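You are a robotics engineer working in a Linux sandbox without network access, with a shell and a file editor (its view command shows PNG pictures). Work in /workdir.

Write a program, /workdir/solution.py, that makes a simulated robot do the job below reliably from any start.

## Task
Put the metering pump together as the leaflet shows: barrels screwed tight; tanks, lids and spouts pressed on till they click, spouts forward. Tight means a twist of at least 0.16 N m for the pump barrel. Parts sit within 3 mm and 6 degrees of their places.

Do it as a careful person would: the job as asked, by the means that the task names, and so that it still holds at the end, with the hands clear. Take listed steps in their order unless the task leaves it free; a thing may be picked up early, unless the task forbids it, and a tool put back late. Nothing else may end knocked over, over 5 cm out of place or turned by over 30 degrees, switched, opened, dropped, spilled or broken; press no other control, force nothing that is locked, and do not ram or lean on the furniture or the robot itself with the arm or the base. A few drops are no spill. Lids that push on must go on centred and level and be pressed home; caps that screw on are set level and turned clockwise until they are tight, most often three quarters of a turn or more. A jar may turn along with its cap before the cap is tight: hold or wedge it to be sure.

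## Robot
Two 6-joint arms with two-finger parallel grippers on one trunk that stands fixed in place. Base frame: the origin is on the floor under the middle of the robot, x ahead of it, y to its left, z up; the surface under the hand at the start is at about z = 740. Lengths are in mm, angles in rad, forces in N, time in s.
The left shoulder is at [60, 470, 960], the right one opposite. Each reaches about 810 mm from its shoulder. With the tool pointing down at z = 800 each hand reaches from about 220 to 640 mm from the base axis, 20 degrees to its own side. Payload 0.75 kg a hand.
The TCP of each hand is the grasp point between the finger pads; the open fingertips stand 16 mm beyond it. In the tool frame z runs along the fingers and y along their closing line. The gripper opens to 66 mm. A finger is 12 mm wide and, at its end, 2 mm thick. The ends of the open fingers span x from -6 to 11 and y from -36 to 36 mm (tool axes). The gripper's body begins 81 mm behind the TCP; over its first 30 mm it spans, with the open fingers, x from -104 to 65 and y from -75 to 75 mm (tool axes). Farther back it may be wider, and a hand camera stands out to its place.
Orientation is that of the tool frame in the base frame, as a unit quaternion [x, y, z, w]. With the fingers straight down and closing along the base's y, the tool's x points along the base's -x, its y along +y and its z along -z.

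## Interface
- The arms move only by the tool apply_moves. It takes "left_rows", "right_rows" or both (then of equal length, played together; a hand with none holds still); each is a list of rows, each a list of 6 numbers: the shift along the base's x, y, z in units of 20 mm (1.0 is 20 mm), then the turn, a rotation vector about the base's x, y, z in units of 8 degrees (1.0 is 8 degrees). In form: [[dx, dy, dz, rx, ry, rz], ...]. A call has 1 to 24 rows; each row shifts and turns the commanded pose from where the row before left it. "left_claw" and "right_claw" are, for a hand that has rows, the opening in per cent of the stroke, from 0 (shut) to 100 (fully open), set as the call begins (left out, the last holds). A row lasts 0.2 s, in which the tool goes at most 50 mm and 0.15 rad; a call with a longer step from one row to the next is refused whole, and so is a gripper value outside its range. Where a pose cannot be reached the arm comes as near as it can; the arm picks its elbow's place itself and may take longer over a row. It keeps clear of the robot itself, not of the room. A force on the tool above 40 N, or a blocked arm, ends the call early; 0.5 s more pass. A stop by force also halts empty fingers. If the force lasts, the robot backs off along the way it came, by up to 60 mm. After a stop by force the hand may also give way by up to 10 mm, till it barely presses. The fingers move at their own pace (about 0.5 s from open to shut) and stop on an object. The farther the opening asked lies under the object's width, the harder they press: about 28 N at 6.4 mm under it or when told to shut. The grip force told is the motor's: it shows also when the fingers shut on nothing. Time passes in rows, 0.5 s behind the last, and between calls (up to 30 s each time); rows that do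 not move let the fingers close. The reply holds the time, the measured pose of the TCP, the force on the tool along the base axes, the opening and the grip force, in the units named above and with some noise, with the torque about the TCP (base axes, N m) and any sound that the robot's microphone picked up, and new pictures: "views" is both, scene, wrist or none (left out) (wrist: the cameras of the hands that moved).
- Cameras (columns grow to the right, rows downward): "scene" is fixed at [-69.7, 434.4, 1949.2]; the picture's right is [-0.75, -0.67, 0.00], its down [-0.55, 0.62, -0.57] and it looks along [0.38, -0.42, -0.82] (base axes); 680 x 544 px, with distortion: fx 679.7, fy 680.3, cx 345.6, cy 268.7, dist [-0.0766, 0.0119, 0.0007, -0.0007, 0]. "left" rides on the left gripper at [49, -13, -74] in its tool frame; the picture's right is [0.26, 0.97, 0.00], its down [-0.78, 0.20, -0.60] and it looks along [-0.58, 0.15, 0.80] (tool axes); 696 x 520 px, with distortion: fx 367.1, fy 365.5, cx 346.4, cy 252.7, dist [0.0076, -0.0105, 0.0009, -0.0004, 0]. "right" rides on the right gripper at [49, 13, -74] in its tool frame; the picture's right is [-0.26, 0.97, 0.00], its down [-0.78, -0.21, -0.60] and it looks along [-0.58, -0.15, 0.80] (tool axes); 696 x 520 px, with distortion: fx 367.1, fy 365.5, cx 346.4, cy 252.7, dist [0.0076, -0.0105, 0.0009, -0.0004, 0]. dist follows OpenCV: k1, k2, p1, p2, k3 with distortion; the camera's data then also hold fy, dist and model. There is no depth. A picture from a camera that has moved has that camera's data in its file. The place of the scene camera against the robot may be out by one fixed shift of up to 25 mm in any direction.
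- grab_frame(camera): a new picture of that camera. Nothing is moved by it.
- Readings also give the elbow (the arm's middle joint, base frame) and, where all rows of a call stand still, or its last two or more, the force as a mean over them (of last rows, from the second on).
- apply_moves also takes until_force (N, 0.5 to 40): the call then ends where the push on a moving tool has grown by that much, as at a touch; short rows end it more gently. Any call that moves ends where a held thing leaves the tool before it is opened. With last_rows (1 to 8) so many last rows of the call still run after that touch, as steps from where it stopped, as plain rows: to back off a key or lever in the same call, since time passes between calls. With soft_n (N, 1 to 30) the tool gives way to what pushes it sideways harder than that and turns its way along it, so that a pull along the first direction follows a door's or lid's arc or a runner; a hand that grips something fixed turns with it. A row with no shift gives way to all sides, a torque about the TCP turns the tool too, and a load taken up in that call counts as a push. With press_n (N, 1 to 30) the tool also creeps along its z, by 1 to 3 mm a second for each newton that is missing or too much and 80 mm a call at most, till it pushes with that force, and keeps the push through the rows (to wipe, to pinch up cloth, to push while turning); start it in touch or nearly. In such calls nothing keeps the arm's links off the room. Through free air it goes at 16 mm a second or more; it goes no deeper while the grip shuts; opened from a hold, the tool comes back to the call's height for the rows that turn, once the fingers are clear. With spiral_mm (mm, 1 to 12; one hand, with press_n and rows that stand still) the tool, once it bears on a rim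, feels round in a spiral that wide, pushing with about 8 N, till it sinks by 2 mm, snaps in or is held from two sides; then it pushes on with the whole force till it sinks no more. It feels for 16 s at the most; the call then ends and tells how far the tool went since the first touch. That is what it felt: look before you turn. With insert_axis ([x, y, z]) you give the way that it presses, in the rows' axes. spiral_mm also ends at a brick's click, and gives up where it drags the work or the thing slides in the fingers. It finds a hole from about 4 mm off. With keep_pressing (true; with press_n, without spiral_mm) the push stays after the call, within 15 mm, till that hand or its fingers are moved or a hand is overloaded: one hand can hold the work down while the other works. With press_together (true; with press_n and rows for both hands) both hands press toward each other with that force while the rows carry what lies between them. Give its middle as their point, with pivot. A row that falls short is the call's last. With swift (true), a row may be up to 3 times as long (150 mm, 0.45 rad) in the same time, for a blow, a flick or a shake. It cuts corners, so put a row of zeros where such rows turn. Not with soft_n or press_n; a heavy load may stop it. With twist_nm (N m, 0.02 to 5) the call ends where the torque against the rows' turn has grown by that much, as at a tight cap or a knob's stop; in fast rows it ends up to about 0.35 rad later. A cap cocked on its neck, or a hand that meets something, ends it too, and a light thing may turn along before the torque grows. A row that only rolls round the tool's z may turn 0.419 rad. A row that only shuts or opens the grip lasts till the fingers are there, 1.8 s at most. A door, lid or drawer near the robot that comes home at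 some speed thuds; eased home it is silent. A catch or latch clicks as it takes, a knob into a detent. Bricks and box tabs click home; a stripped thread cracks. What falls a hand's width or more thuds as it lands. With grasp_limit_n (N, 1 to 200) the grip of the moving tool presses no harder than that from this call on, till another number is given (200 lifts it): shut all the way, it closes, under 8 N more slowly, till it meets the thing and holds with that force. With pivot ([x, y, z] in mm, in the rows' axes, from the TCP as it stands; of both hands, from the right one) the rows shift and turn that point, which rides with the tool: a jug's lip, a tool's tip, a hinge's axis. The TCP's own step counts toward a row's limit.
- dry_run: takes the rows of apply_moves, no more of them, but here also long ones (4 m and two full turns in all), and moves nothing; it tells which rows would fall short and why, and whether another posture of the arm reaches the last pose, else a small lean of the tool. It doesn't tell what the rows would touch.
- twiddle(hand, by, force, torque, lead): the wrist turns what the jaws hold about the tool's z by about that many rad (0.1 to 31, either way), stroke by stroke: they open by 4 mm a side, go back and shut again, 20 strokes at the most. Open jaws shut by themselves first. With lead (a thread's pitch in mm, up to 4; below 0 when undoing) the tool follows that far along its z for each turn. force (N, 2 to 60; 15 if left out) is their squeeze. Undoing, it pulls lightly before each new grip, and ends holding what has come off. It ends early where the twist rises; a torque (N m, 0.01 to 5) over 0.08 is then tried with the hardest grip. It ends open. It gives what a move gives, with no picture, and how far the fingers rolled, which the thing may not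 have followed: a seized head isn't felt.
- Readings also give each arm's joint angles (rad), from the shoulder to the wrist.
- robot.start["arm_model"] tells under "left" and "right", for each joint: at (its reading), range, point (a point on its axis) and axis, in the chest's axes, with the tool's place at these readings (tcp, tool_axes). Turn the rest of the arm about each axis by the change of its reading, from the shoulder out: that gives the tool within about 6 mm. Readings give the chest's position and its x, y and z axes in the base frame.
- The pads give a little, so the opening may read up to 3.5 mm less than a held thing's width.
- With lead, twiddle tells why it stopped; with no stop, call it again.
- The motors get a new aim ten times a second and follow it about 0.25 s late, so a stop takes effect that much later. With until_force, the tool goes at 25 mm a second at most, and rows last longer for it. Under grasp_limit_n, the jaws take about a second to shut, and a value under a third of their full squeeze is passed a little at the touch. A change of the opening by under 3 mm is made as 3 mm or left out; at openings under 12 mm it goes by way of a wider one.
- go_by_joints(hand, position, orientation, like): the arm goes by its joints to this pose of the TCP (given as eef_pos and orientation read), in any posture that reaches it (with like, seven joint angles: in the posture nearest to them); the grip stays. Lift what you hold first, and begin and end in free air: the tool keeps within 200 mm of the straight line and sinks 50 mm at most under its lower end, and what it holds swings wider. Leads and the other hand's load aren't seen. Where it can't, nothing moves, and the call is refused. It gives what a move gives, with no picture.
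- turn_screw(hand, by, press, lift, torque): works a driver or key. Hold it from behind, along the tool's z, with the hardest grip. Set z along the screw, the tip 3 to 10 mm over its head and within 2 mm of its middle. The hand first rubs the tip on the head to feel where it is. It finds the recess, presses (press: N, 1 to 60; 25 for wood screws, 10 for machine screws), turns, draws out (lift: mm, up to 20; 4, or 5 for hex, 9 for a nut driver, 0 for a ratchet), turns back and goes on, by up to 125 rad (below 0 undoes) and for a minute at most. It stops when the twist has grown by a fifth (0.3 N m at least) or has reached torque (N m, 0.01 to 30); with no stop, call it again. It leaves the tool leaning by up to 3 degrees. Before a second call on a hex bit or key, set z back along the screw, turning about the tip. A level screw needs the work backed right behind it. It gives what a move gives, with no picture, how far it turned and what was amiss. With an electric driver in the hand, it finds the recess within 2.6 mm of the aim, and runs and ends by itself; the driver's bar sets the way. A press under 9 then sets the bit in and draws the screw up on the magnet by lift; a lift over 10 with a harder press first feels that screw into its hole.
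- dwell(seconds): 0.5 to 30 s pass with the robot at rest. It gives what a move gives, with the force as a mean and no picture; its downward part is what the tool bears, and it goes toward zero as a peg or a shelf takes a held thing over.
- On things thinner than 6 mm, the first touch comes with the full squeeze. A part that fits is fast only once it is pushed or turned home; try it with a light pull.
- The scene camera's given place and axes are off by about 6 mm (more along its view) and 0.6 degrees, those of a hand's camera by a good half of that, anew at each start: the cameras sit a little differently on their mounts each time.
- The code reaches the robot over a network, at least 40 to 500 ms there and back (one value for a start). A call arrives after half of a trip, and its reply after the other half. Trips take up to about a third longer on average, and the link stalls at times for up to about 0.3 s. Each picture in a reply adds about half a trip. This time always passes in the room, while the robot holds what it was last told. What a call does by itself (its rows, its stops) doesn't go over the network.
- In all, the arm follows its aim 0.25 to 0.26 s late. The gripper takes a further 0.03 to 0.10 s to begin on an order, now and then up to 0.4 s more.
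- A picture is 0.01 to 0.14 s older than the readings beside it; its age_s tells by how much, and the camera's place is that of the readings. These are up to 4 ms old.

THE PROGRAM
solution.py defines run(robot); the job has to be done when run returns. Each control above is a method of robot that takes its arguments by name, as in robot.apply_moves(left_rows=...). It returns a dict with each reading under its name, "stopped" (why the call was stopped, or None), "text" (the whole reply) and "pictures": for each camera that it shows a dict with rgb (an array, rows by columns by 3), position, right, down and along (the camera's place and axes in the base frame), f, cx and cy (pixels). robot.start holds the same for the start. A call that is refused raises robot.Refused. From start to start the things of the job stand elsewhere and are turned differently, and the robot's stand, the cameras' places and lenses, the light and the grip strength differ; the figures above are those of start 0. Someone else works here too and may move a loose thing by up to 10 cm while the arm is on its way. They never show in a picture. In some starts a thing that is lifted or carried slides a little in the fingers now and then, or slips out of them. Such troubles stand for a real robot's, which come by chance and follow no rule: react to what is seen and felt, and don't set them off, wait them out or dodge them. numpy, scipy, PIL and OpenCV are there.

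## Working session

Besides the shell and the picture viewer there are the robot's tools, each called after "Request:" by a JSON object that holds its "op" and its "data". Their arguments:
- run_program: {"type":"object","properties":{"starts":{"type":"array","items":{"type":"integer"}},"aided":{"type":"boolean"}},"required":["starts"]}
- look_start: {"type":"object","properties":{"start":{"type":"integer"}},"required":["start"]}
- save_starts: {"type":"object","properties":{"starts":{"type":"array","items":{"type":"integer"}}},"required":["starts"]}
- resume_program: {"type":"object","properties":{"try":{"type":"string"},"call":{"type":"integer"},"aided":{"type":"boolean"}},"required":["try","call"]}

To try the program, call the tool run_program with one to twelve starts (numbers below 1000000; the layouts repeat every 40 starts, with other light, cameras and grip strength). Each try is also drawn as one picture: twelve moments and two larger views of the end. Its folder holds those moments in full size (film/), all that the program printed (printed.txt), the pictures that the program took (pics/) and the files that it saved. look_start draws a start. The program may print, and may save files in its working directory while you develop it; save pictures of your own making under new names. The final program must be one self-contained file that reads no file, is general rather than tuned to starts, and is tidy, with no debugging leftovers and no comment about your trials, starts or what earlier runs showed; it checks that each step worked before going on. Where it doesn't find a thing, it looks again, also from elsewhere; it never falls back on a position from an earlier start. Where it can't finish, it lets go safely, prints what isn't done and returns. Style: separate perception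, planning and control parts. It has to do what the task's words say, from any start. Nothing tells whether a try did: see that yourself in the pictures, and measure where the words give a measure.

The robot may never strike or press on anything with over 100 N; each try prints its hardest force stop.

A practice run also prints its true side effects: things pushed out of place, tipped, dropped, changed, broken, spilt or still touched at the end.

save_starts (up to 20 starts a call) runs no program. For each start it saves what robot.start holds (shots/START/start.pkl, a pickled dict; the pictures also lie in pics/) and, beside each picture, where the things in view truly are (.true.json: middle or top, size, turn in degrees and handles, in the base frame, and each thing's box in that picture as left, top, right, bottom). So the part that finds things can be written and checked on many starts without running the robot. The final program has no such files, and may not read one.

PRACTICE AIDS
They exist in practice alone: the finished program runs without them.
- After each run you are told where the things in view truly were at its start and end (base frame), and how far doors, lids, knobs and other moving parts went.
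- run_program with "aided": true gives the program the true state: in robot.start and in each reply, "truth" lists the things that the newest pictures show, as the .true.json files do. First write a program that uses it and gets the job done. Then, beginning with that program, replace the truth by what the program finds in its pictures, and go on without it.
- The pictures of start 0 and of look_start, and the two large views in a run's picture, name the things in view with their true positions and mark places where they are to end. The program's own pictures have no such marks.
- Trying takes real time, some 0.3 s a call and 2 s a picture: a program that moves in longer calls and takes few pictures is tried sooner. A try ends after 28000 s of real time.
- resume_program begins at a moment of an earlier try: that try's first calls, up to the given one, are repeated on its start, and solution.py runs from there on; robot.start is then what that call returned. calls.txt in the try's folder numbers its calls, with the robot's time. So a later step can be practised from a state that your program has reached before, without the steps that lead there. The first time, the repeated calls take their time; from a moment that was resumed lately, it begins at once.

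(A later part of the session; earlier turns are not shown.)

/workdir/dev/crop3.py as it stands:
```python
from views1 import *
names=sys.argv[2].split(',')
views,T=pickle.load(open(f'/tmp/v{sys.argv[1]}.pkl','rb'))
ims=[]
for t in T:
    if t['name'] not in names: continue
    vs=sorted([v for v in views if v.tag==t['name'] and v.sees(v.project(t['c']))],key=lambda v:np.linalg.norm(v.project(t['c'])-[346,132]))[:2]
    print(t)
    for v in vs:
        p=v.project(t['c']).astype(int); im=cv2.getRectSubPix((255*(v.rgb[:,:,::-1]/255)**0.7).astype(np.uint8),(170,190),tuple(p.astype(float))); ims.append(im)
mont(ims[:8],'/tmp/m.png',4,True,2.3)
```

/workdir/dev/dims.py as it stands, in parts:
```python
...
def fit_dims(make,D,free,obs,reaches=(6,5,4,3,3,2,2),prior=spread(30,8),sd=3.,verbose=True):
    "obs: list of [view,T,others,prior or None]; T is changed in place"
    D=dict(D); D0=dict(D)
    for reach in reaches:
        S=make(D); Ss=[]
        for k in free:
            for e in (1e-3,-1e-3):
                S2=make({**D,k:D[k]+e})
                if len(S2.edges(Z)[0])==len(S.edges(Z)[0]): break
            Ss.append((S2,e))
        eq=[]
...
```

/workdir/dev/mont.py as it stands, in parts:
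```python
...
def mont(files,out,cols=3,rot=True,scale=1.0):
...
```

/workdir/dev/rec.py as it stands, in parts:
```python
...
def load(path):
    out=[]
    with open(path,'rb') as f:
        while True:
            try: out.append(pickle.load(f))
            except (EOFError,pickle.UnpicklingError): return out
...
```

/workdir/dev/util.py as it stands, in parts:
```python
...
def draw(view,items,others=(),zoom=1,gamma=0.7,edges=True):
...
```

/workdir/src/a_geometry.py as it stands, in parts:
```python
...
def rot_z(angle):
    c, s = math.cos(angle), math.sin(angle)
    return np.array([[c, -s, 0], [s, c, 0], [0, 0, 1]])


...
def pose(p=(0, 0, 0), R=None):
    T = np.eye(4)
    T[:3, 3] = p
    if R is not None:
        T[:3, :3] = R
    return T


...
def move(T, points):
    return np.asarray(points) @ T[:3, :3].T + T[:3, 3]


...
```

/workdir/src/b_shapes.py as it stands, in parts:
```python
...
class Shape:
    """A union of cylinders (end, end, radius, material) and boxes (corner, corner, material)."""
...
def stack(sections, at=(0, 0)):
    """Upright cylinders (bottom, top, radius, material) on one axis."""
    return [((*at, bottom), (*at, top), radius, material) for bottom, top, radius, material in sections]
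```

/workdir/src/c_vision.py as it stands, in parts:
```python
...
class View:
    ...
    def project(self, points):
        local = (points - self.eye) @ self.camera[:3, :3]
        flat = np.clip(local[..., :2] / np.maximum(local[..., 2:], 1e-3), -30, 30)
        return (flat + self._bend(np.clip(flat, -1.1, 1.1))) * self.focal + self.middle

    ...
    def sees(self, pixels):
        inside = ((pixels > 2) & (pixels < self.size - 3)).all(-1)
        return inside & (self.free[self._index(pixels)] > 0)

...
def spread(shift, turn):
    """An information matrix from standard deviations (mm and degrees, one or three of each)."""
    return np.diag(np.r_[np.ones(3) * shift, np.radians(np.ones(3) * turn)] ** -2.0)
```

View /tmp/m.png

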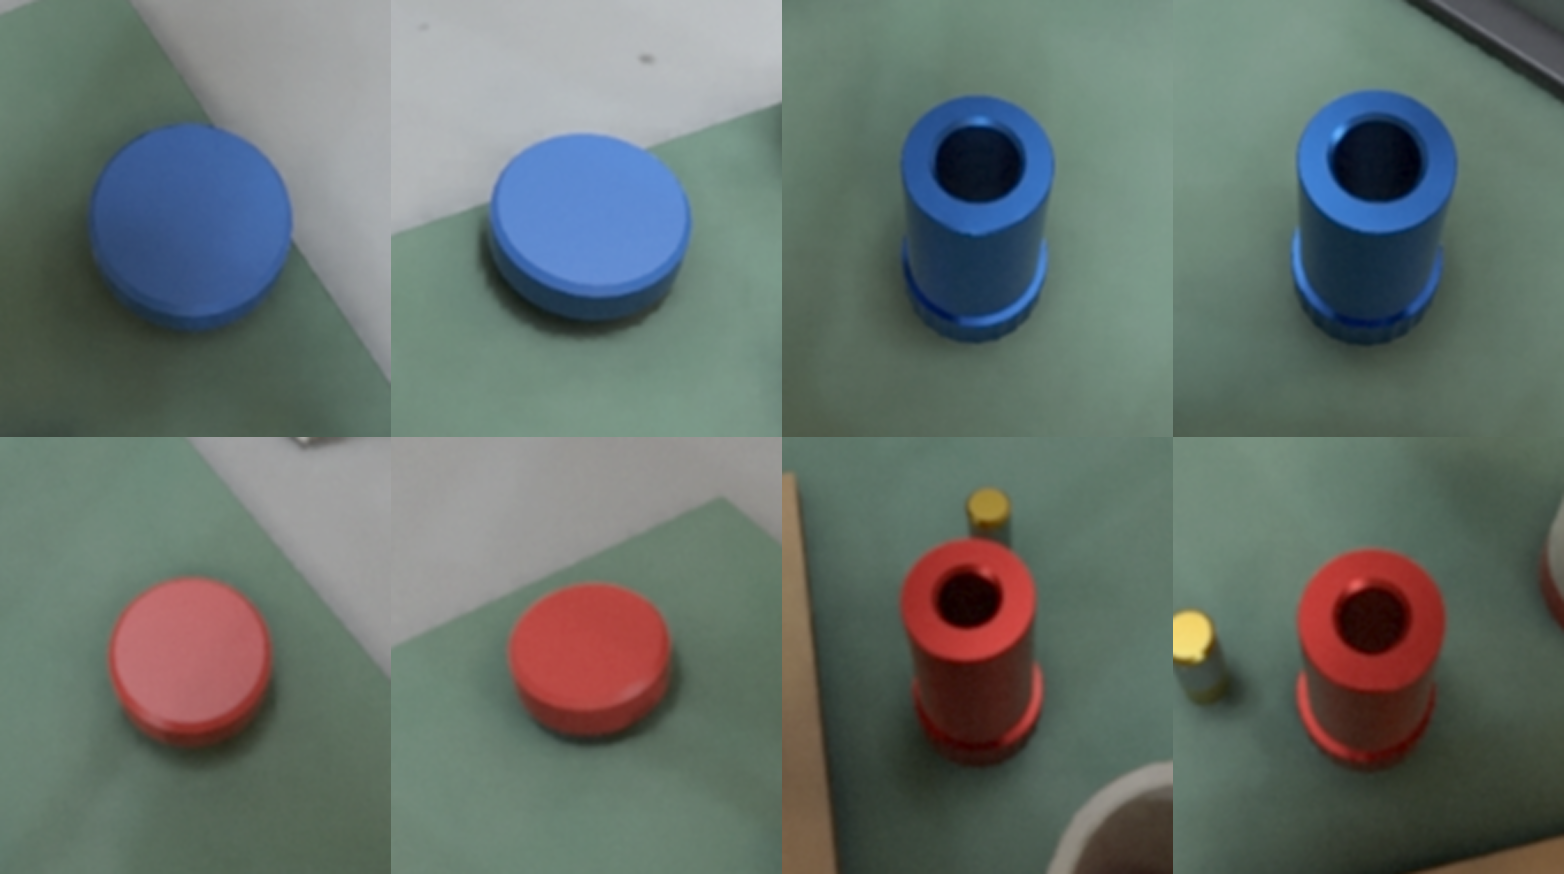

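```bash
cd /workdir/dev && python crop3.py 5 "piston,strainer" && cp /tmp/m.png /tmp/m1.png && python crop3.py 5 "yoke,spout,resin tank"
```

```text
{'name': 'strainer', 'centre': [395.0, -67.0, 767.0], 'size': [12.0, 12.0, 34.0], 'yaw': -76.0, 'tilt': 0, 'foot_top_z': [750.0, 784.0], 'c': array([  10., -217.,   17.])}
{'name': 'piston', 'centre': [320.0, -50.0, 795.0], 'size': [18.0, 18.0, 91.0], 'yaw': 90.0, 'tilt': 0, 'foot_top_z': [750.0, 841.0], 'c': array([ -65., -200.,   45.])}
{'name': 'strainer', 'centre': [457.0, -234.0, 767.0], 'size': [12.0, 12.0, 34.0], 'yaw': -53.0, 'tilt': 0, 'foot_top_z': [750.0, 784.0], 'c': array([  72., -384.,   17.])}
{'name': 'piston', 'centre': [320.0, -110.0, 795.0], 'size': [13.0, 13.0, 91.0], 'yaw': 90.0, 'tilt': 0, 'foot_top_z': [750.0, 841.0], 'c': array([ -65., -260.,   45.])}
{'name': 'yoke', 'centre': [452.0, 451.0, 770.0], 'size': [116.0, 34.0, 40.0], 'yaw': -19.0, 'tilt': 0, 'foot_top_z': [750.0, 790.0], 'c': array([ 67., 301.,  20.])}
{'name': 'resin tank', 'centre': [559.0, 363.0, 797.0], 'size': [56.0, 56.0, 95.0], 'yaw': -156.0, 'tilt': 0, 'foot_top_z': [750.0, 845.0], 'c': array([174., 213.,  47.])}
{'name': 'spout', 'centre': [346.0, 531.0, 785.0], 'size': [20.0, 62.0, 70.0], 'yaw': -113.0, 'tilt': 0, 'foot_top_z': [750.0, 820.0], 'c': array([-39., 381.,  35.])}
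{'name': 'spout', 'centre': [341.0, 380.0, 785.0], 'size': [20.0, 62.0, 70.0], 'yaw': -40.0, 'tilt': 0, 'foot_top_z': [750.0, 820.0], 'c': array([-44., 230.,  35.])}
```

View /tmp/m1.png

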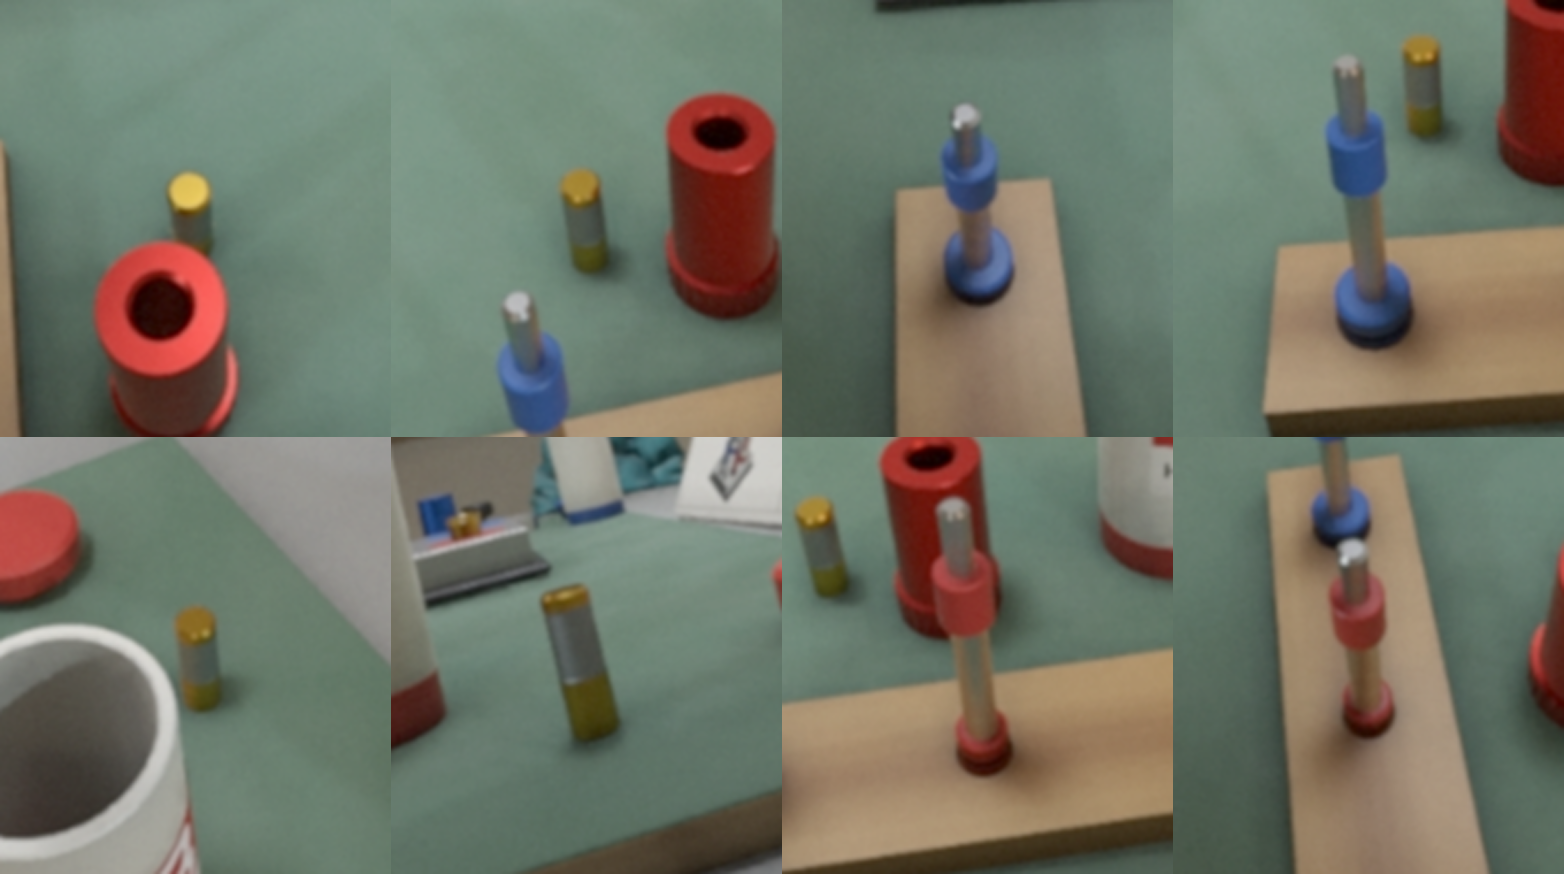

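View /tmp/m.png

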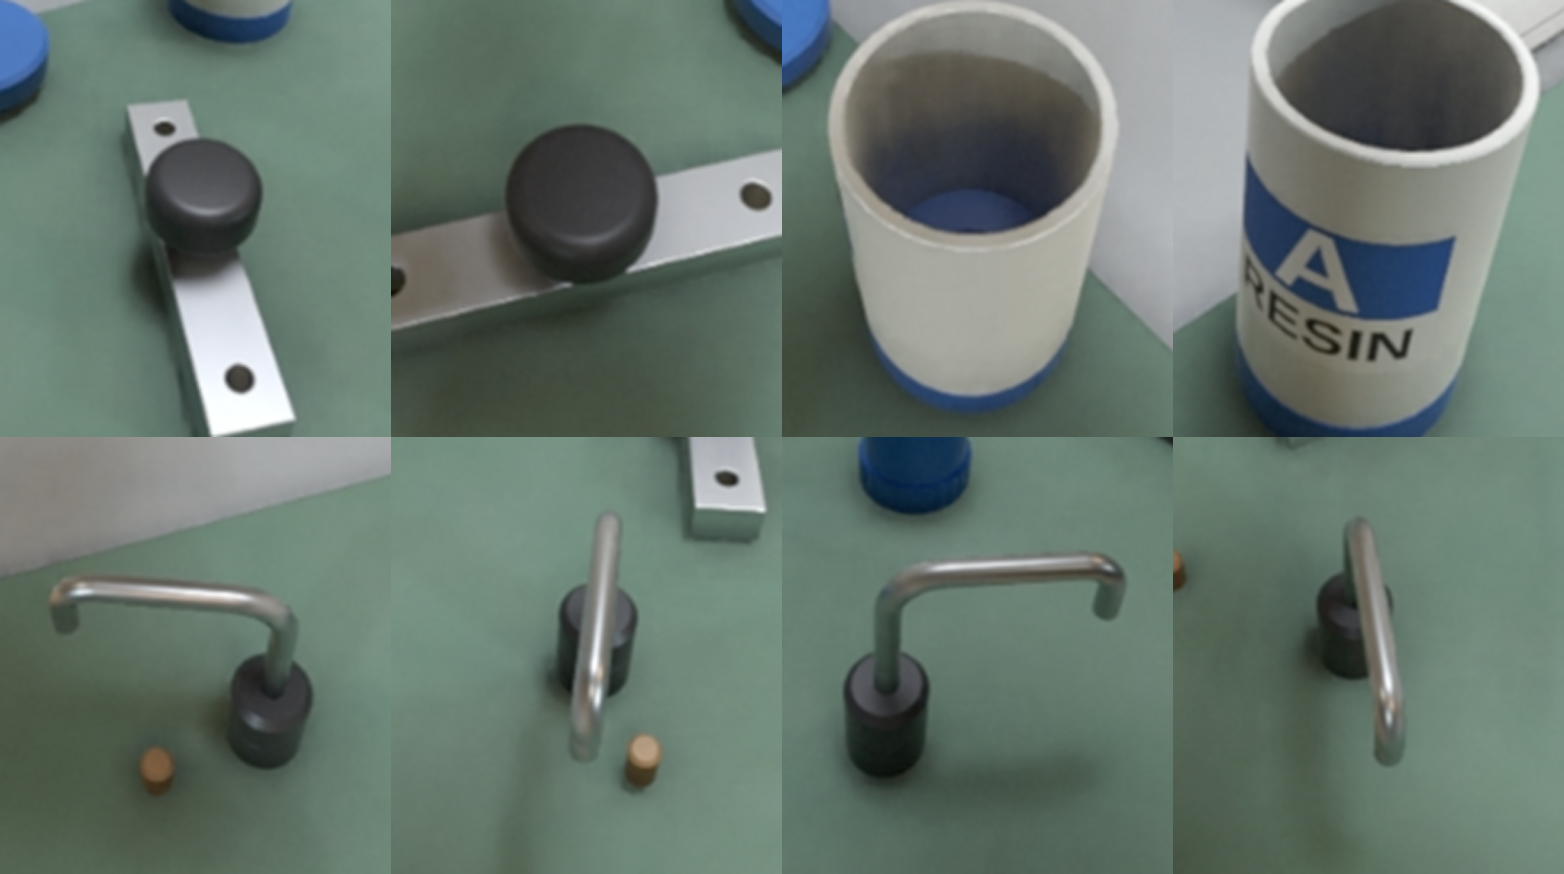

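```bash
cd /workdir/dev && cat > parts1.py <<'EOF'
from views1 import *
from dims import *
data={k:pickle.load(open(f'/tmp/v{k}.pkl','rb')) for k in (5,4,6,8)}
def collect(name,size,foot=lambda t:pose([t['c'][0],t['c'][1],0],rot_z(np.radians(t['yaw']))),maxd=330):
    obs=[]
    for k,(views,T) in data.items():
        for t in T:
            if t['name']!=name or (size and t['size'][0]!=size) or t['tilt']>2 or abs(t['foot_top_z'][0]-750)>1: continue
            for v in views:
                if np.linalg.norm(v.eye-t['c'])<maxd and v.sees(v.project(t['c'])): obs.append([v,foot(t),[(BOARD,pose())],spread([1.5,1.5,0.4],[0.3,0.3,3])])
    return obs
def show(S,obs,n=8,out='/tmp/m.png'):
    ims=[]
    obs=sorted(obs,key=lambda o:np.linalg.norm(o[0].eye-o[1][:3,3]))
    for v,T,others,*_ in obs[:n]:
        im=draw(v,[(S,T)],others,zoom=2); p=v.project(move(T,S.centre))*2
        ims.append(cv2.getRectSubPix(im,(300,340),tuple(p.astype(float))))
    return ims
def barrel(c):
    return lambda D: Shape(stack([(0,D['hf'],D['rf'],c),(D['hf'],D['h'],D['r'],c),(D['h'],D['h']+0.1,D['rb'],BLACK)]))
def lid(c):
    return lambda D: Shape(stack([(0,D['hp'],D['rp'],BLACK),(D['hp'],D['h1'],D['r'],c),(D['h1'],D['h'],D['r1'],c)]))
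def tank(c):
    return lambda D: Shape(stack([(0,D['hf'],D['rf'],c),(D['hf'],D['h'],D['r'],WHITE),(D['h'],D['h']+0.1,D['ri'],UNKNOWN)]))
def strainer(D): return Shape(stack([(0,D['hf'],D['rf'],BRASS),(D['hf'],D['hm'],D['r'],GREY),(D['hm'],D['h'],D['rt'],BRASS)]))
def piston(c):
    return lambda D: Shape(stack([(0,D['h0'],D['rh'],BLACK),(D['h0'],D['h1'],D['rh'],c),(D['h1'],D['h2'],D['rr'],GREY),(D['h2'],D['h3'],D['rc'],c),(D['h3'],D['h'],D['rt'],GREY)]))
if __name__=='__main__':
    ims=[]
    for name,size,make,D,free in (
      ('pump barrel',37,barrel(BLUE),dict(hf=10,rf=18,h=58,r=15.5,rb=9.5),'hf rf h r rb'),
      ('pump barrel',33,barrel(RED),dict(hf=10,rf=16,h=58,r=13.5,rb=7),'hf rf h r rb'),
      ('tank lid',58,lid(BLUE),dict(hp=7,rp=24,h1=17,h=19,r=29,r1=27),'hp h1 r'),
      ('tank lid',46,lid(RED),dict(hp=7,rp=18,h1=17,h=19,r=23,r1=21),'hp h1 r'),
      ('resin tank',0,tank(BLUE),dict(hf=10,rf=28,h=95,r=28,ri=25),'hf rf h r ri'),
      ('hardener tank',0,tank(RED),dict(hf=10,rf=22,h=95,r=22,ri=19),'hf rf h r ri'),
      ('strainer',0,strainer,dict(hf=12,rf=6,hm=30,r=6,rt=6,h=34),'hf rf hm r rt h'),
      ('piston',18,piston(BLUE),dict(h0=15,h1=21,h2=62,h3=76,h=91,rh=9,rr=4,rc=6,rt=3),'h0 h1 h2 h3 h rh rr rc rt'),
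      ('piston',13,piston(RED),dict(h0=15,h1=21,h2=62,h3=76,h=91,rh=6.5,rr=4,rc=6,rt=3),'h0 h1 h2 h3 h rh rr rc rt'),
      ):
        obs=collect(name,size)
        if name=='piston':
            for o in obs: o[2]=[(Shape(boxes=[((-85,-400,0),(-45,-180,12),WOOD)]),pose()),(BOARD,pose())]
        print(name,size,len(obs)); D=fit_dims(make,D,free.split(),obs); ims+=show(make(D),obs,2)
    mont(ims,'/tmp/m.png',6,True,0.9)
EOF
time python parts1.py
```

```text
pump barrel 37 18Traceback (most recent call last):
  File "/workdir/dev/parts1.py", line 44, in <module>
    print(name,size,len(obs)); D=fit_dims(make,D,free.split(),obs); ims+=show(make(D),obs,2)
                                 ~~~~~~~~^^^^^^^^^^^^^^^^^^^^^^^^^
  File "/workdir/dev/dims.py", line 20, in fit_dims
    G=np.stack([(((S2.edges(eye)[0][idx]-P[idx])/e@T[:3,:3].T)*rows[:,:3]).sum(1) for S2,e in Ss],1)
                   ~~~~~~~~~~~~~~~~^^^^^
IndexError: index 362 is out of bounds for axis 0 with size 362

real	0m1.510s
user	0m0.513s
sys	0m1.109s
```

View /tmp/m.png

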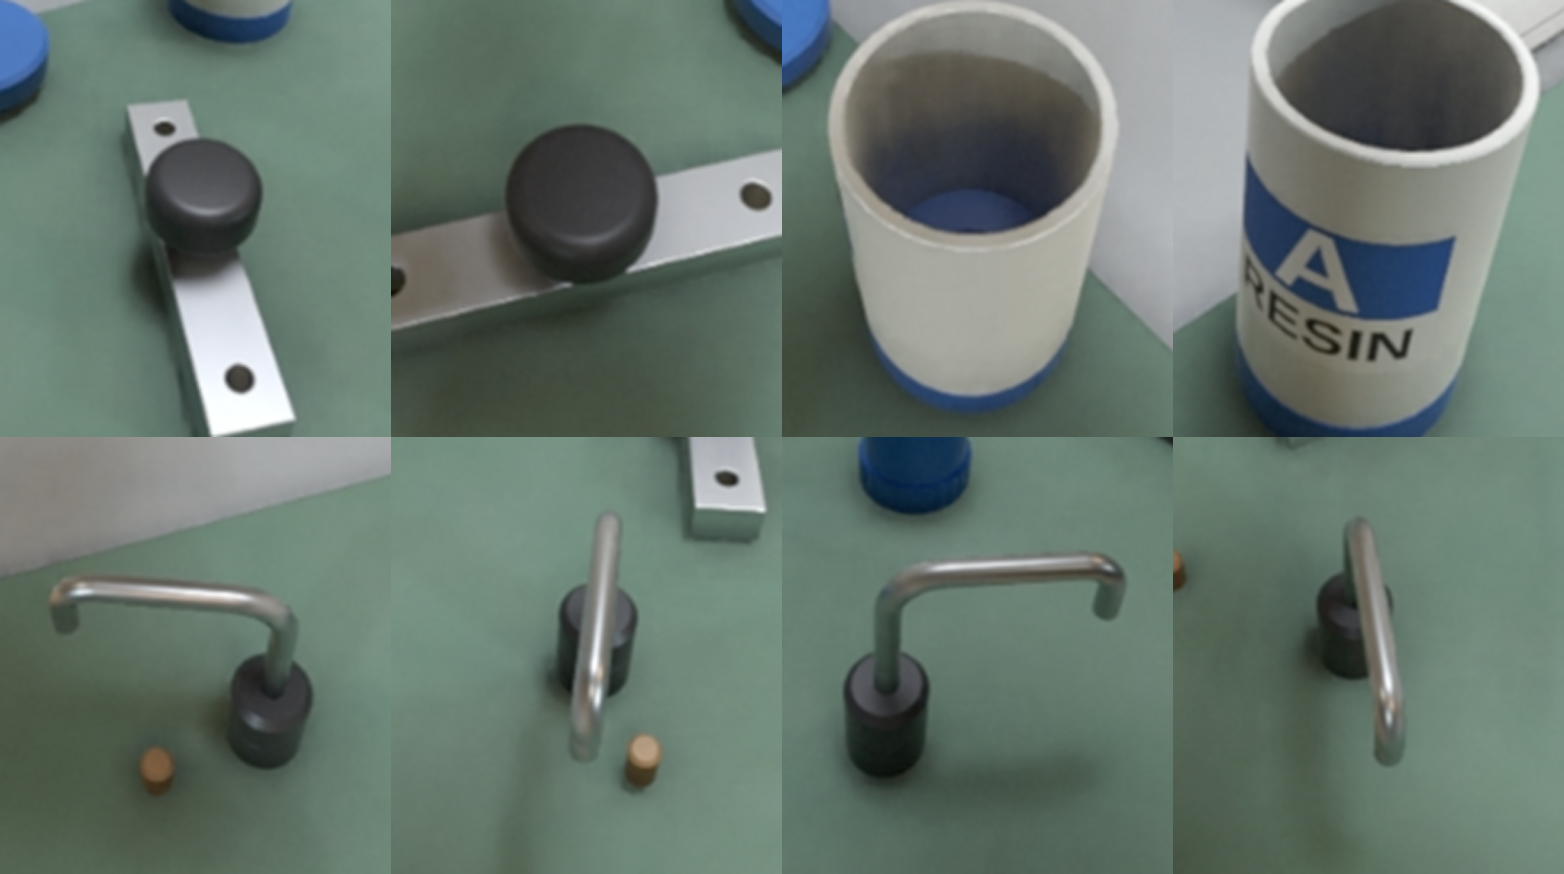

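```bash
cd /workdir/dev && sed -i 's/D=dict(D); D0=dict(D)/D={k:x+(0.011*(i+1) if k in free else 0) for i,(k,x) in enumerate(D.items())}; D0=dict(D)/' dims.py && time python parts1.py
```

```text
pump barrel 37 18
found 1253 of 1309 hf=10.89(0.44) rf=18.33(0.05) h=57.48(0.12) r=16.22(0.04) rb=9.96(0.07)
pump barrel 33 23
found 1549 of 1578 hf=11.23(0.49) rf=16.35(0.05) h=57.38(0.15) r=14.24(0.03) rb=7.43(0.05)
tank lid 58 19
found 1034 of 1067 hp=6.74(0.16) h1=16.17(0.28) r=28.76(0.05)
tank lid 46 8
found 397 of 405 hp=6.63(0.19) h1=16.55(0.29) r=22.82(0.07)
resin tank 0 23
found 3031 of 3076 hf=13.63(0.09) rf=27.96(0.05) h=94.11(0.11) r=27.99(0.03) ri=24.89(0.04)
hardener tank 0 17
found 1924 of 1968 hf=13.49(0.10) rf=21.99(0.06) h=94.20(0.13) r=22.04(0.03) ri=18.89(0.05)
strainer 0 34
found 879 of 935 hf=13.04(0.16) rf=5.79(0.06) hm=29.41(0.19) r=5.76(0.06) rt=5.80(0.06) h=32.43(0.19)
piston 18 15
found 862 of 913 h0=18.15(0.61) h1=21.63(0.60) h2=60.19(0.49) h3=74.05(0.46) h=90.15(0.44) rh=8.89(0.07) rr=3.87(0.06) rc=5.88(0.05) rt=2.91(0.05)
piston 13 14
found 702 of 742 h0=13.39(0.72) h1=20.46(0.74) h2=61.16(0.56) h3=74.67(0.53) h=90.45(0.51) rh=6.93(0.07) rr=3.92(0.10) rc=5.85(0.05) rt=3.00(0.06)
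real	0m6.470s
user	0m5.881s
sys	0m0.757s
```

View /tmp/m.png

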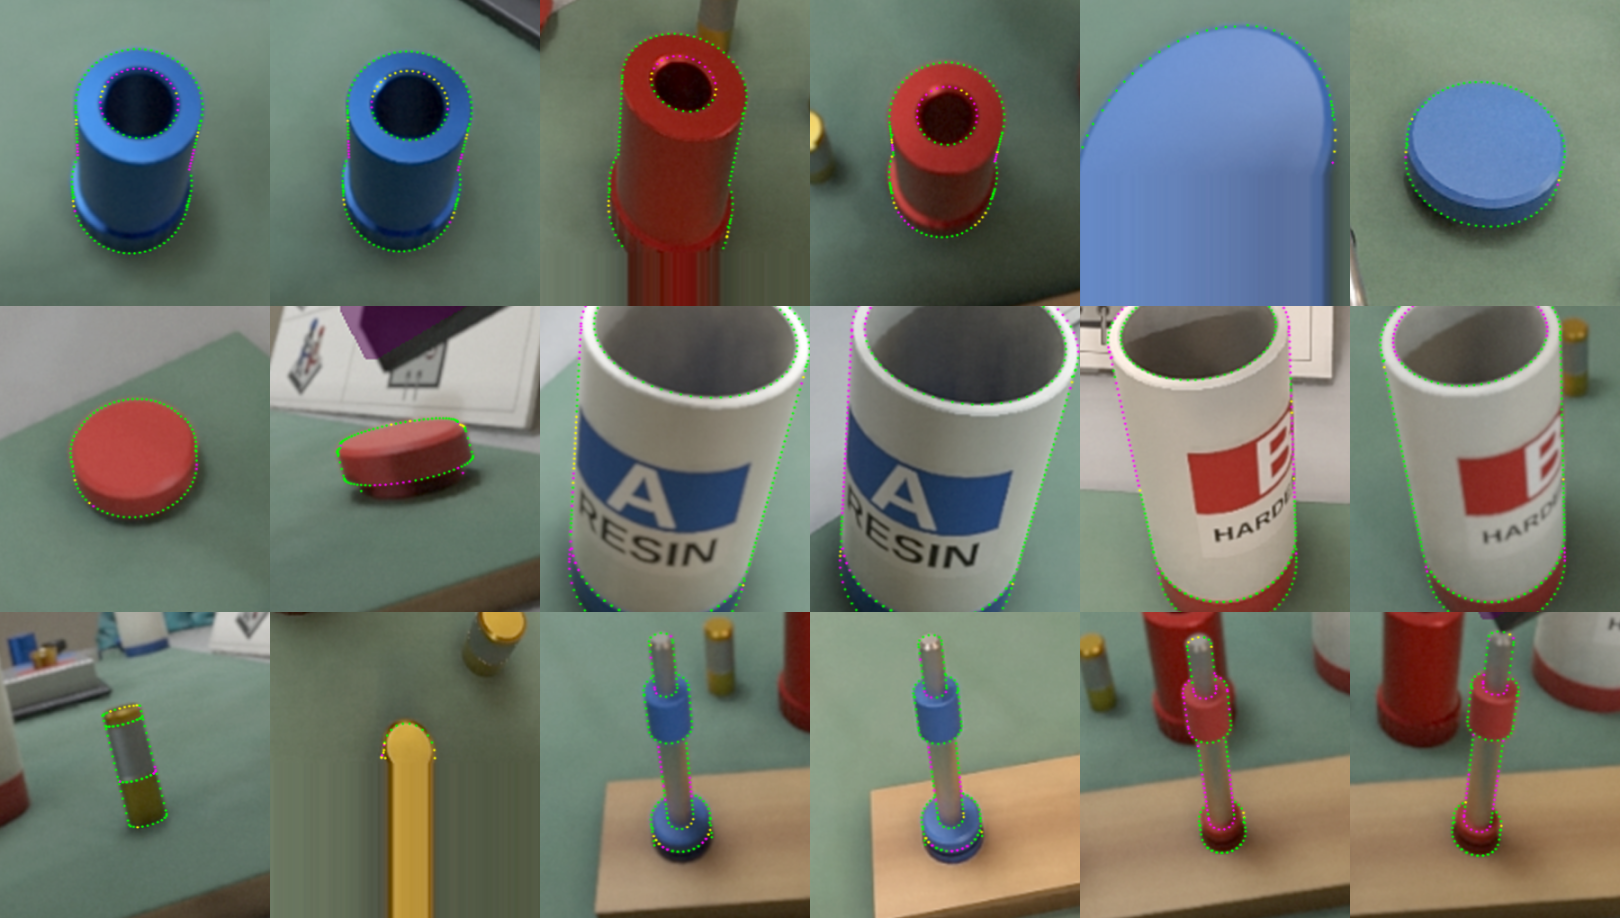

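```bash
cd /workdir/dev && cat > parts2.py <<'EOF'
from parts1 import *
def yoke(D):
    return Shape(stack([(D['hb'],D['k0'],D['rs'],BLACK),(D['k0'],D['k1'],D['rk'],BLACK),(D['k1'],D['h'],D['rk1'],BLACK)])+stack([(D['hb'],D['hb']+0.1,D['rh'],BLACK)],(D['xh'],0))+stack([(D['hb'],D['hb']+0.1,D['rh'],BLACK)],(-D['xh'],0)),
      [((-D['l'],-D['w'],0),(D['l'],D['w'],D['hb']),GREY)])
def spout(D):
    r=D['r']; H=D['H']; b=D['b']; b2=D['b2']; L=D['L']
    P=[(0,0,D['hf']),(0,0,H-b),(0,b*0.293,H-b*0.293),(0,b,H),(0,L-b2,H+D['dz']),(0,L-0.293*b2,H-0.293*b2+D['dz']),(0,L,H-b2+D['dz']),(0,L+D['dy'],D['he'])]
    return Shape(stack([(0,D['hf'],D['rf'],BLACK)])+[(a,c,r,GREY) for a,c in zip(P,P[1:])])
if __name__=='__main__':
    ims=[]
    obs=collect('yoke',0); print(len(obs))
    D=fit_dims(yoke,dict(hb=12,k0=24,k1=36,h=39.5,rs=7,rk=17,rk1=14.5,rh=3.5,xh=45,l=58,w=10),'hb k0 k1 rk rk1 rh xh l w'.split(),obs); ims+=show(yoke(D),obs,6)
    for sgn in (1,-1):
        def foot(t):
            R=rot_z(np.radians(t['yaw']+(0 if sgn>0 else 180))); return pose(np.r_[t['c'][:2],0]-R[:,1]*21,R)
        obs=collect('spout',0,foot); print(len(obs))
        D=fit_dims(spout,dict(hf=26,rf=10,r=3,H=67,b=10,b2=5,L=49,he=55,dz=0,dy=0),'hf rf r H b b2 L he dz dy'.split(),obs); ims+=show(spout(D),obs,6)
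    mont(ims,'/tmp/m.png',6,True,0.9)
EOF
time python parts2.py
```

```text
21
found 1718 of 1756 hb=14.57(0.24) k0=27.52(0.25) k1=36.82(0.28) rk=16.54(0.05) rk1=15.05(0.15) rh=3.66(0.04) xh=44.56(0.08) l=57.31(0.11) w=10.67(0.05)
53
found 1063 of 1231 hf=26.06(2.01) rf=6.80(0.43) r=2.87(0.02) H=65.69(0.29) b=6.52(0.33) b2=8.25(0.60) L=47.01(0.44) he=52.28(0.59) dz=0.19(0.35) dy=0.25(0.56)
53
found 2715 of 2847 hf=23.68(0.14) rf=9.83(0.03) r=2.96(0.02) H=65.38(0.14) b=10.37(0.21) b2=5.32(0.34) L=47.35(0.20) he=59.43(0.39) dz=-0.17(0.20) dy=1.63(0.28)
real	0m5.011s
user	0m4.499s
sys	0m0.689s
```

View /tmp/m.png

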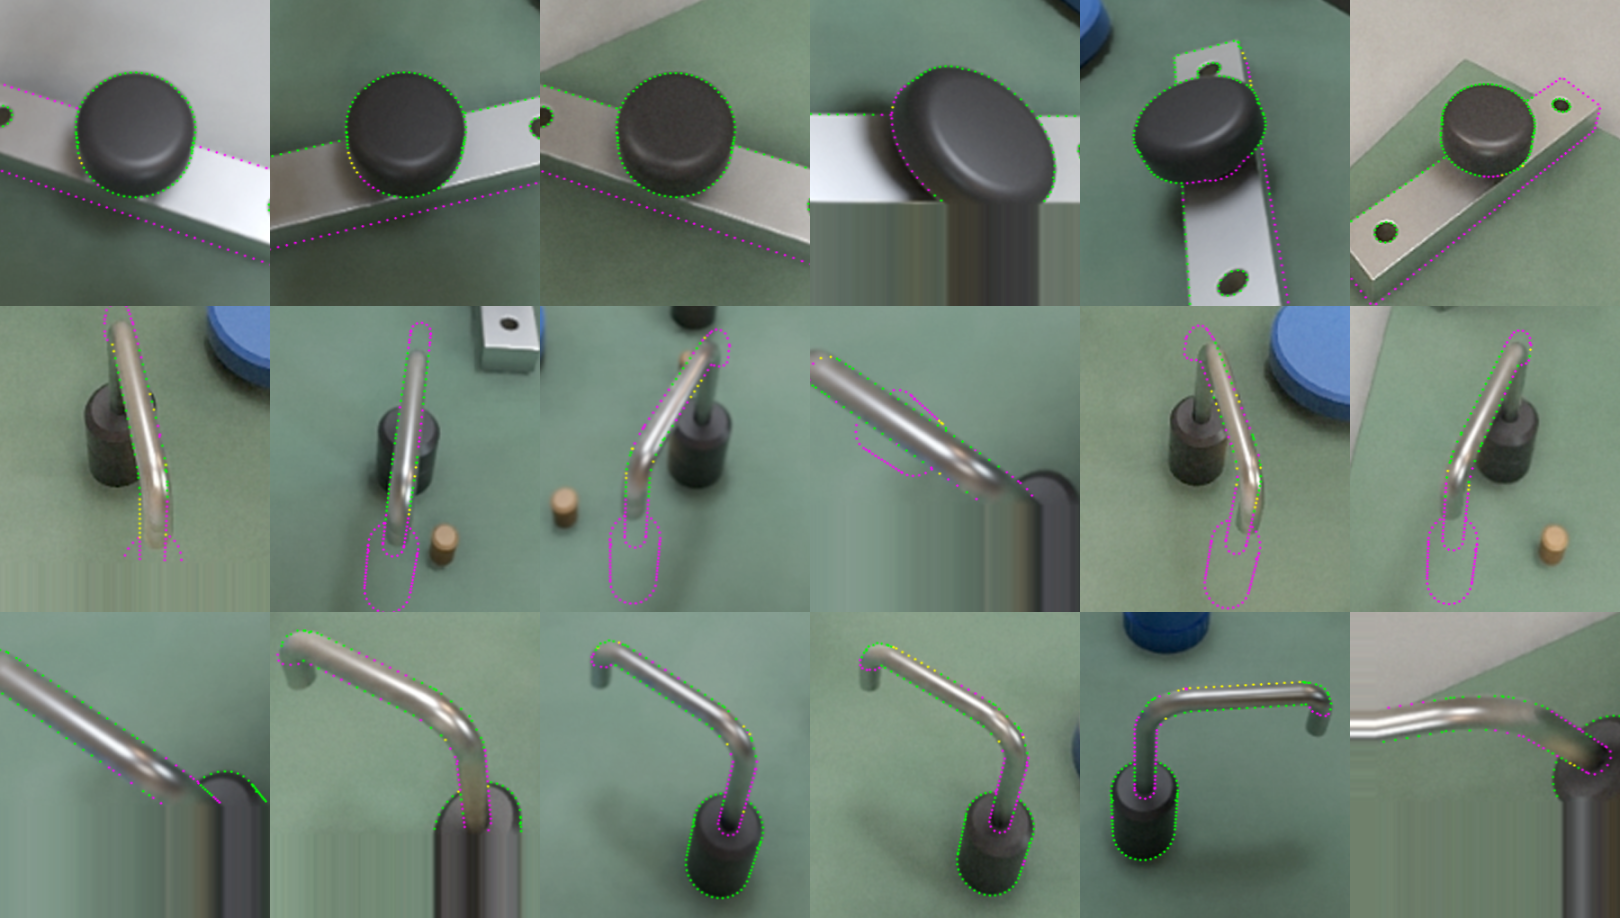

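```bash
cd /workdir/dev && cat > parts3.py <<'EOF'
from parts2 import *
def foot(t):
    R=rot_z(np.radians(t['yaw']+180)); return pose(np.r_[t['c'][:2],0]-R[:,1]*21,R)
obs=collect('spout',0,foot)
D=fit_dims(spout,dict(hf=23.7,rf=9.8,r=3,H=65.5,b=10.4,b2=5.3,L=48,he=49,dz=0,dy=0),'hf rf r H b b2 L he'.split(),obs); ims=show(spout(D),obs,12)[6:]
mont(ims,'/tmp/m.png',6,True,0.9)
EOF
python parts3.py; cat > layouts.py <<'EOF'
import json,glob,numpy as np,pickle
def layout(k):
    T={}
    for f in glob.glob(f'/workdir/shots/{k}/**/*.true.json',recursive=True):
        d=json.load(open(f)); d=d if isinstance(d,list) else d['things']
        for t in d: T[(t['name'],tuple(t['centre']))]=t
    B=np.array([t['centre'] for t in T.values() if t['name']=='pump base'][0]); B[2]=750
    return B,[{**t,'c':np.array(t['centre'])-B} for t in T.values()]
if __name__=='__main__':
    for k in range(40):
        B,T=layout(k); print(k,B[:2].astype(int),len(T),[ (*t['c'][:2].astype(int).tolist(),int(t['yaw'])) for t in T if t['name'] in('pump leaflet',)],[(t['name'][-6:],*t['c'].astype(int).tolist(),int(t['yaw']),t['tilt']) for t in T if t['name']!='pump leaflet' and (t['tilt']>2 or t['foot_top_z'][0]<748)])
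    print(sorted({t['name'] for t in T})); print([t for t in layout(10)[1] if t['tilt']>5 or 'leaf' in t['name']])
EOF
ls ../shots/3 ../shots/3/*; python layouts.py
```

```text
found 2814 of 2926 hf=23.67(0.14) rf=9.83(0.03) r=2.98(0.02) H=65.42(0.13) b=10.49(0.19) b2=6.55(0.26) L=47.89(0.15) he=49.67(0.53)
../shots/3/start.pkl

../shots/3:
pics
start.pkl

../shots/3/pics:
000_left.json
000_left.png
000_left.true.json
000_right.json
000_right.png
000_right.true.json
000_scene.json
000_scene.png
000_scene.true.json
0 [ 435 -100] 15 [] [(' board', 35, 0, 1, -90, 0)]
1 [ 435 -100] 15 [] [(' board', 35, 0, 1, -90, 0)]
2 [435  50] 15 [] [(' board', 35, 0, 1, -90, 0)]
3 [485  50] 15 [] [(' board', 35, 0, 1, -90, 0)]
4 [435 100] 15 [] [('barrel', 251, 192, 7, 85, 92), ('nk lid', 214, -299, 6, 131, 27), (' board', 35, 0, 1, -90, 0)]
5 [385 150] 16 [(329, -87, -88)] [(' board', 35, 0, 1, -90, 0)]
6 [485 -50] 15 [] [('rainer', 224, -211, -4, 91, 90), (' board', 35, 0, 1, -90, 0)]
7 [485   0] 15 [] [(' board', 35, 0, 1, -90, 0)]Traceback (most recent call last):
  File "/workdir/dev/layouts.py", line 11, in <module>
    B,T=layout(k); print(k,B[:2].astype(int),len(T),[ (*t['c'][:2].astype(int).tolist(),int(t['yaw'])) for t in T if t['name'] in('pump leaflet',)],[(t['name'][-6:],*t['c'].astype(int).tolist(),int(t['yaw']),t['tilt']) for t in T if t['name']!='pump leaflet' and (t['tilt']>2 or t['foot_top_z'][0]<748)])
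        ~~~~~~^^^
  File "/workdir/dev/layouts.py", line 7, in layout
    B=np.array([t['centre'] for t in T.values() if t['name']=='pump base'][0]); B[2]=750
               ~~~~~~~~~~~~~~~~~~~~~~~~~~~~~~~~~~~~~~~~~~~~~~~~~~~~~~~~~~~^^^
IndexError: list index out of range
```

```bash
cd /workdir/dev && sed -i "s/B=np.array(\[t\['centre'\] for t in T.values() if t\['name'\]=='pump base'\]\[0\]); B\[2\]=750/B=np.array([t['centre'] for t in T.values() if 'board' in t['name']][0])-[35,0,0]; B[2]=750/; s/t\['name'\]!='pump leaflet' and/t['name'] not in('pump leaflet','green carrying board') and/" layouts.py && python layouts.py
```

```text
0 [ 435 -100] 15 [] []
1 [ 435 -100] 15 [] []
2 [435  50] 15 [] []
3 [485  50] 15 [] []
4 [435 100] 15 [] [('barrel', 251, 192, 7, 85, 92), ('nk lid', 214, -299, 6, 131, 27)]
5 [385 150] 16 [(329, -87, -88)] []
6 [485 -50] 15 [] [('rainer', 224, -211, -4, 91, 90)]
7 [485   0] 15 [] []Traceback (most recent call last):
  File "/workdir/dev/layouts.py", line 11, in <module>
    B,T=layout(k); print(k,B[:2].astype(int),len(T),[ (*t['c'][:2].astype(int).tolist(),int(t['yaw'])) for t in T if t['name'] in('pump leaflet',)],[(t['name'][-6:],*t['c'].astype(int).tolist(),int(t['yaw']),t['tilt']) for t in T if t['name'] not in('pump leaflet','green carrying board') and (t['tilt']>2 or t['foot_top_z'][0]<748)])
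        ~~~~~~^^^
  File "/workdir/dev/layouts.py", line 7, in layout
    B=np.array([t['centre'] for t in T.values() if 'board' in t['name']][0])-[35,0,0]; B[2]=750
               ~~~~~~~~~~~~~~~~~~~~~~~~~~~~~~~~~~~~~~~~~~~~~~~~~~~~~~~~~^^^
IndexError: list index out of range
```

```bash
cd /workdir/dev && python - <<'EOF'
import re
s=open('layouts.py').read()
s=s.replace("B=np.array([t['centre'] for t in T.values() if 'board' in t['name']][0])-[35,0,0]; B[2]=750","B=[np.array(t['centre'])+([0,0,0] if t['name']=='pump base' else [65,200,0] if t['size'][0]==18 else [65,260,0]) for t in T.values() if t['name'] in('pump base','piston')][0]; B[2]=750")
open('layouts.py','w').write(s)
EOF
python layouts.py
```

```text
0 [ 435 -100] 15 [] []
1 [ 435 -100] 15 [] []
2 [435  50] 15 [] []
3 [485  50] 15 [] []
4 [435 100] 15 [] [('barrel', 251, 192, 7, 85, 92), ('nk lid', 214, -299, 6, 131, 27)]
5 [385 150] 16 [(329, -87, -88)] []
6 [485 -50] 15 [] [('rainer', 224, -211, -4, 91, 90)]
7 [485   0] 15 [] []
8 [585 -50] 13 [] []
9 [535 -50] 15 [] []
10 [ 435 -100] 15 [] [('r tank', 283, -320, 12, 93, 90), ('barrel', 245, -167, 5, -85, 92)]
11 [ 435 -100] 15 [] [('barrel', 249, -271, 5, 98, 92)]
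12 [435  50] 15 [] []
13 [435   0] 15 [] [('barrel', 253, -195, 5, -92, 91)]
14 [485 -50] 15 [] []
15 [435 -50] 15 [] []
16 [435 100] 15 [] []
17 [ 385 -150] 16 [(342, 78, -95)] []
18 [ 435 -100] 16 [(365, -82, -79)] []
19 [435 100] 15 [] []
20 [485 -50] 15 [] []
21 [485   0] 15 [] []
22 [535 -50] 14 [] []
23 [485  50] 15 [] [('rainer', 220, -254, 7, -145, 0)]
24 [385 150] 15 [] []
25 [ 435 -100] 15 [] []
26 [435 100] 15 [] [('barrel', 255, 188, 7, 89, 91)]
27 [435 100] 15 [] []
28 [435 100] 15 [] []
29 [485 -50] 15 [] []
30 [485  50] 15 [] [('rainer', 217, -242, 7, -42, 0)]
31 [485  50] 15 [] []
32 [435 100] 15 [] []
33 [485   0] 15 [] []
34 [435 -50] 15 [] []
35 [435 100] 15 [] []
36 [485 -50] 15 [] []
37 [435 100] 15 [] []
38 [ 435 -100] 15 [] [('rainer', 212, -215, 7, -63, 0), ('barrel', 254, -234, 5, -95, 91)]
39 [ 435 -100] 15 [] []
['green carrying board', 'hardener tank', 'piston', 'pump barrel', 'pump base', 'resin tank', 'spout', 'strainer', 'tank lid', 'yoke']
[{'name': 'hardener tank', 'centre': [718.0, -420.0, 762.0], 'size': [44.0, 44.0, 95.0], 'yaw': 93.0, 'tilt': 90, 'foot_top_z': [731.0, 793.0], 'c': array([ 283., -320.,   12.])}, {'name': 'pump barrel', 'centre': [680.0, -267.0, 755.0], 'size': [33.0, 31.0, 58.0], 'yaw': -85.0, 'tilt': 92, 'foot_top_z': [734.0, 777.0], 'box': [-1, 300, 31, 324], 'c': array([ 245., -167.,    5.])}]
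```

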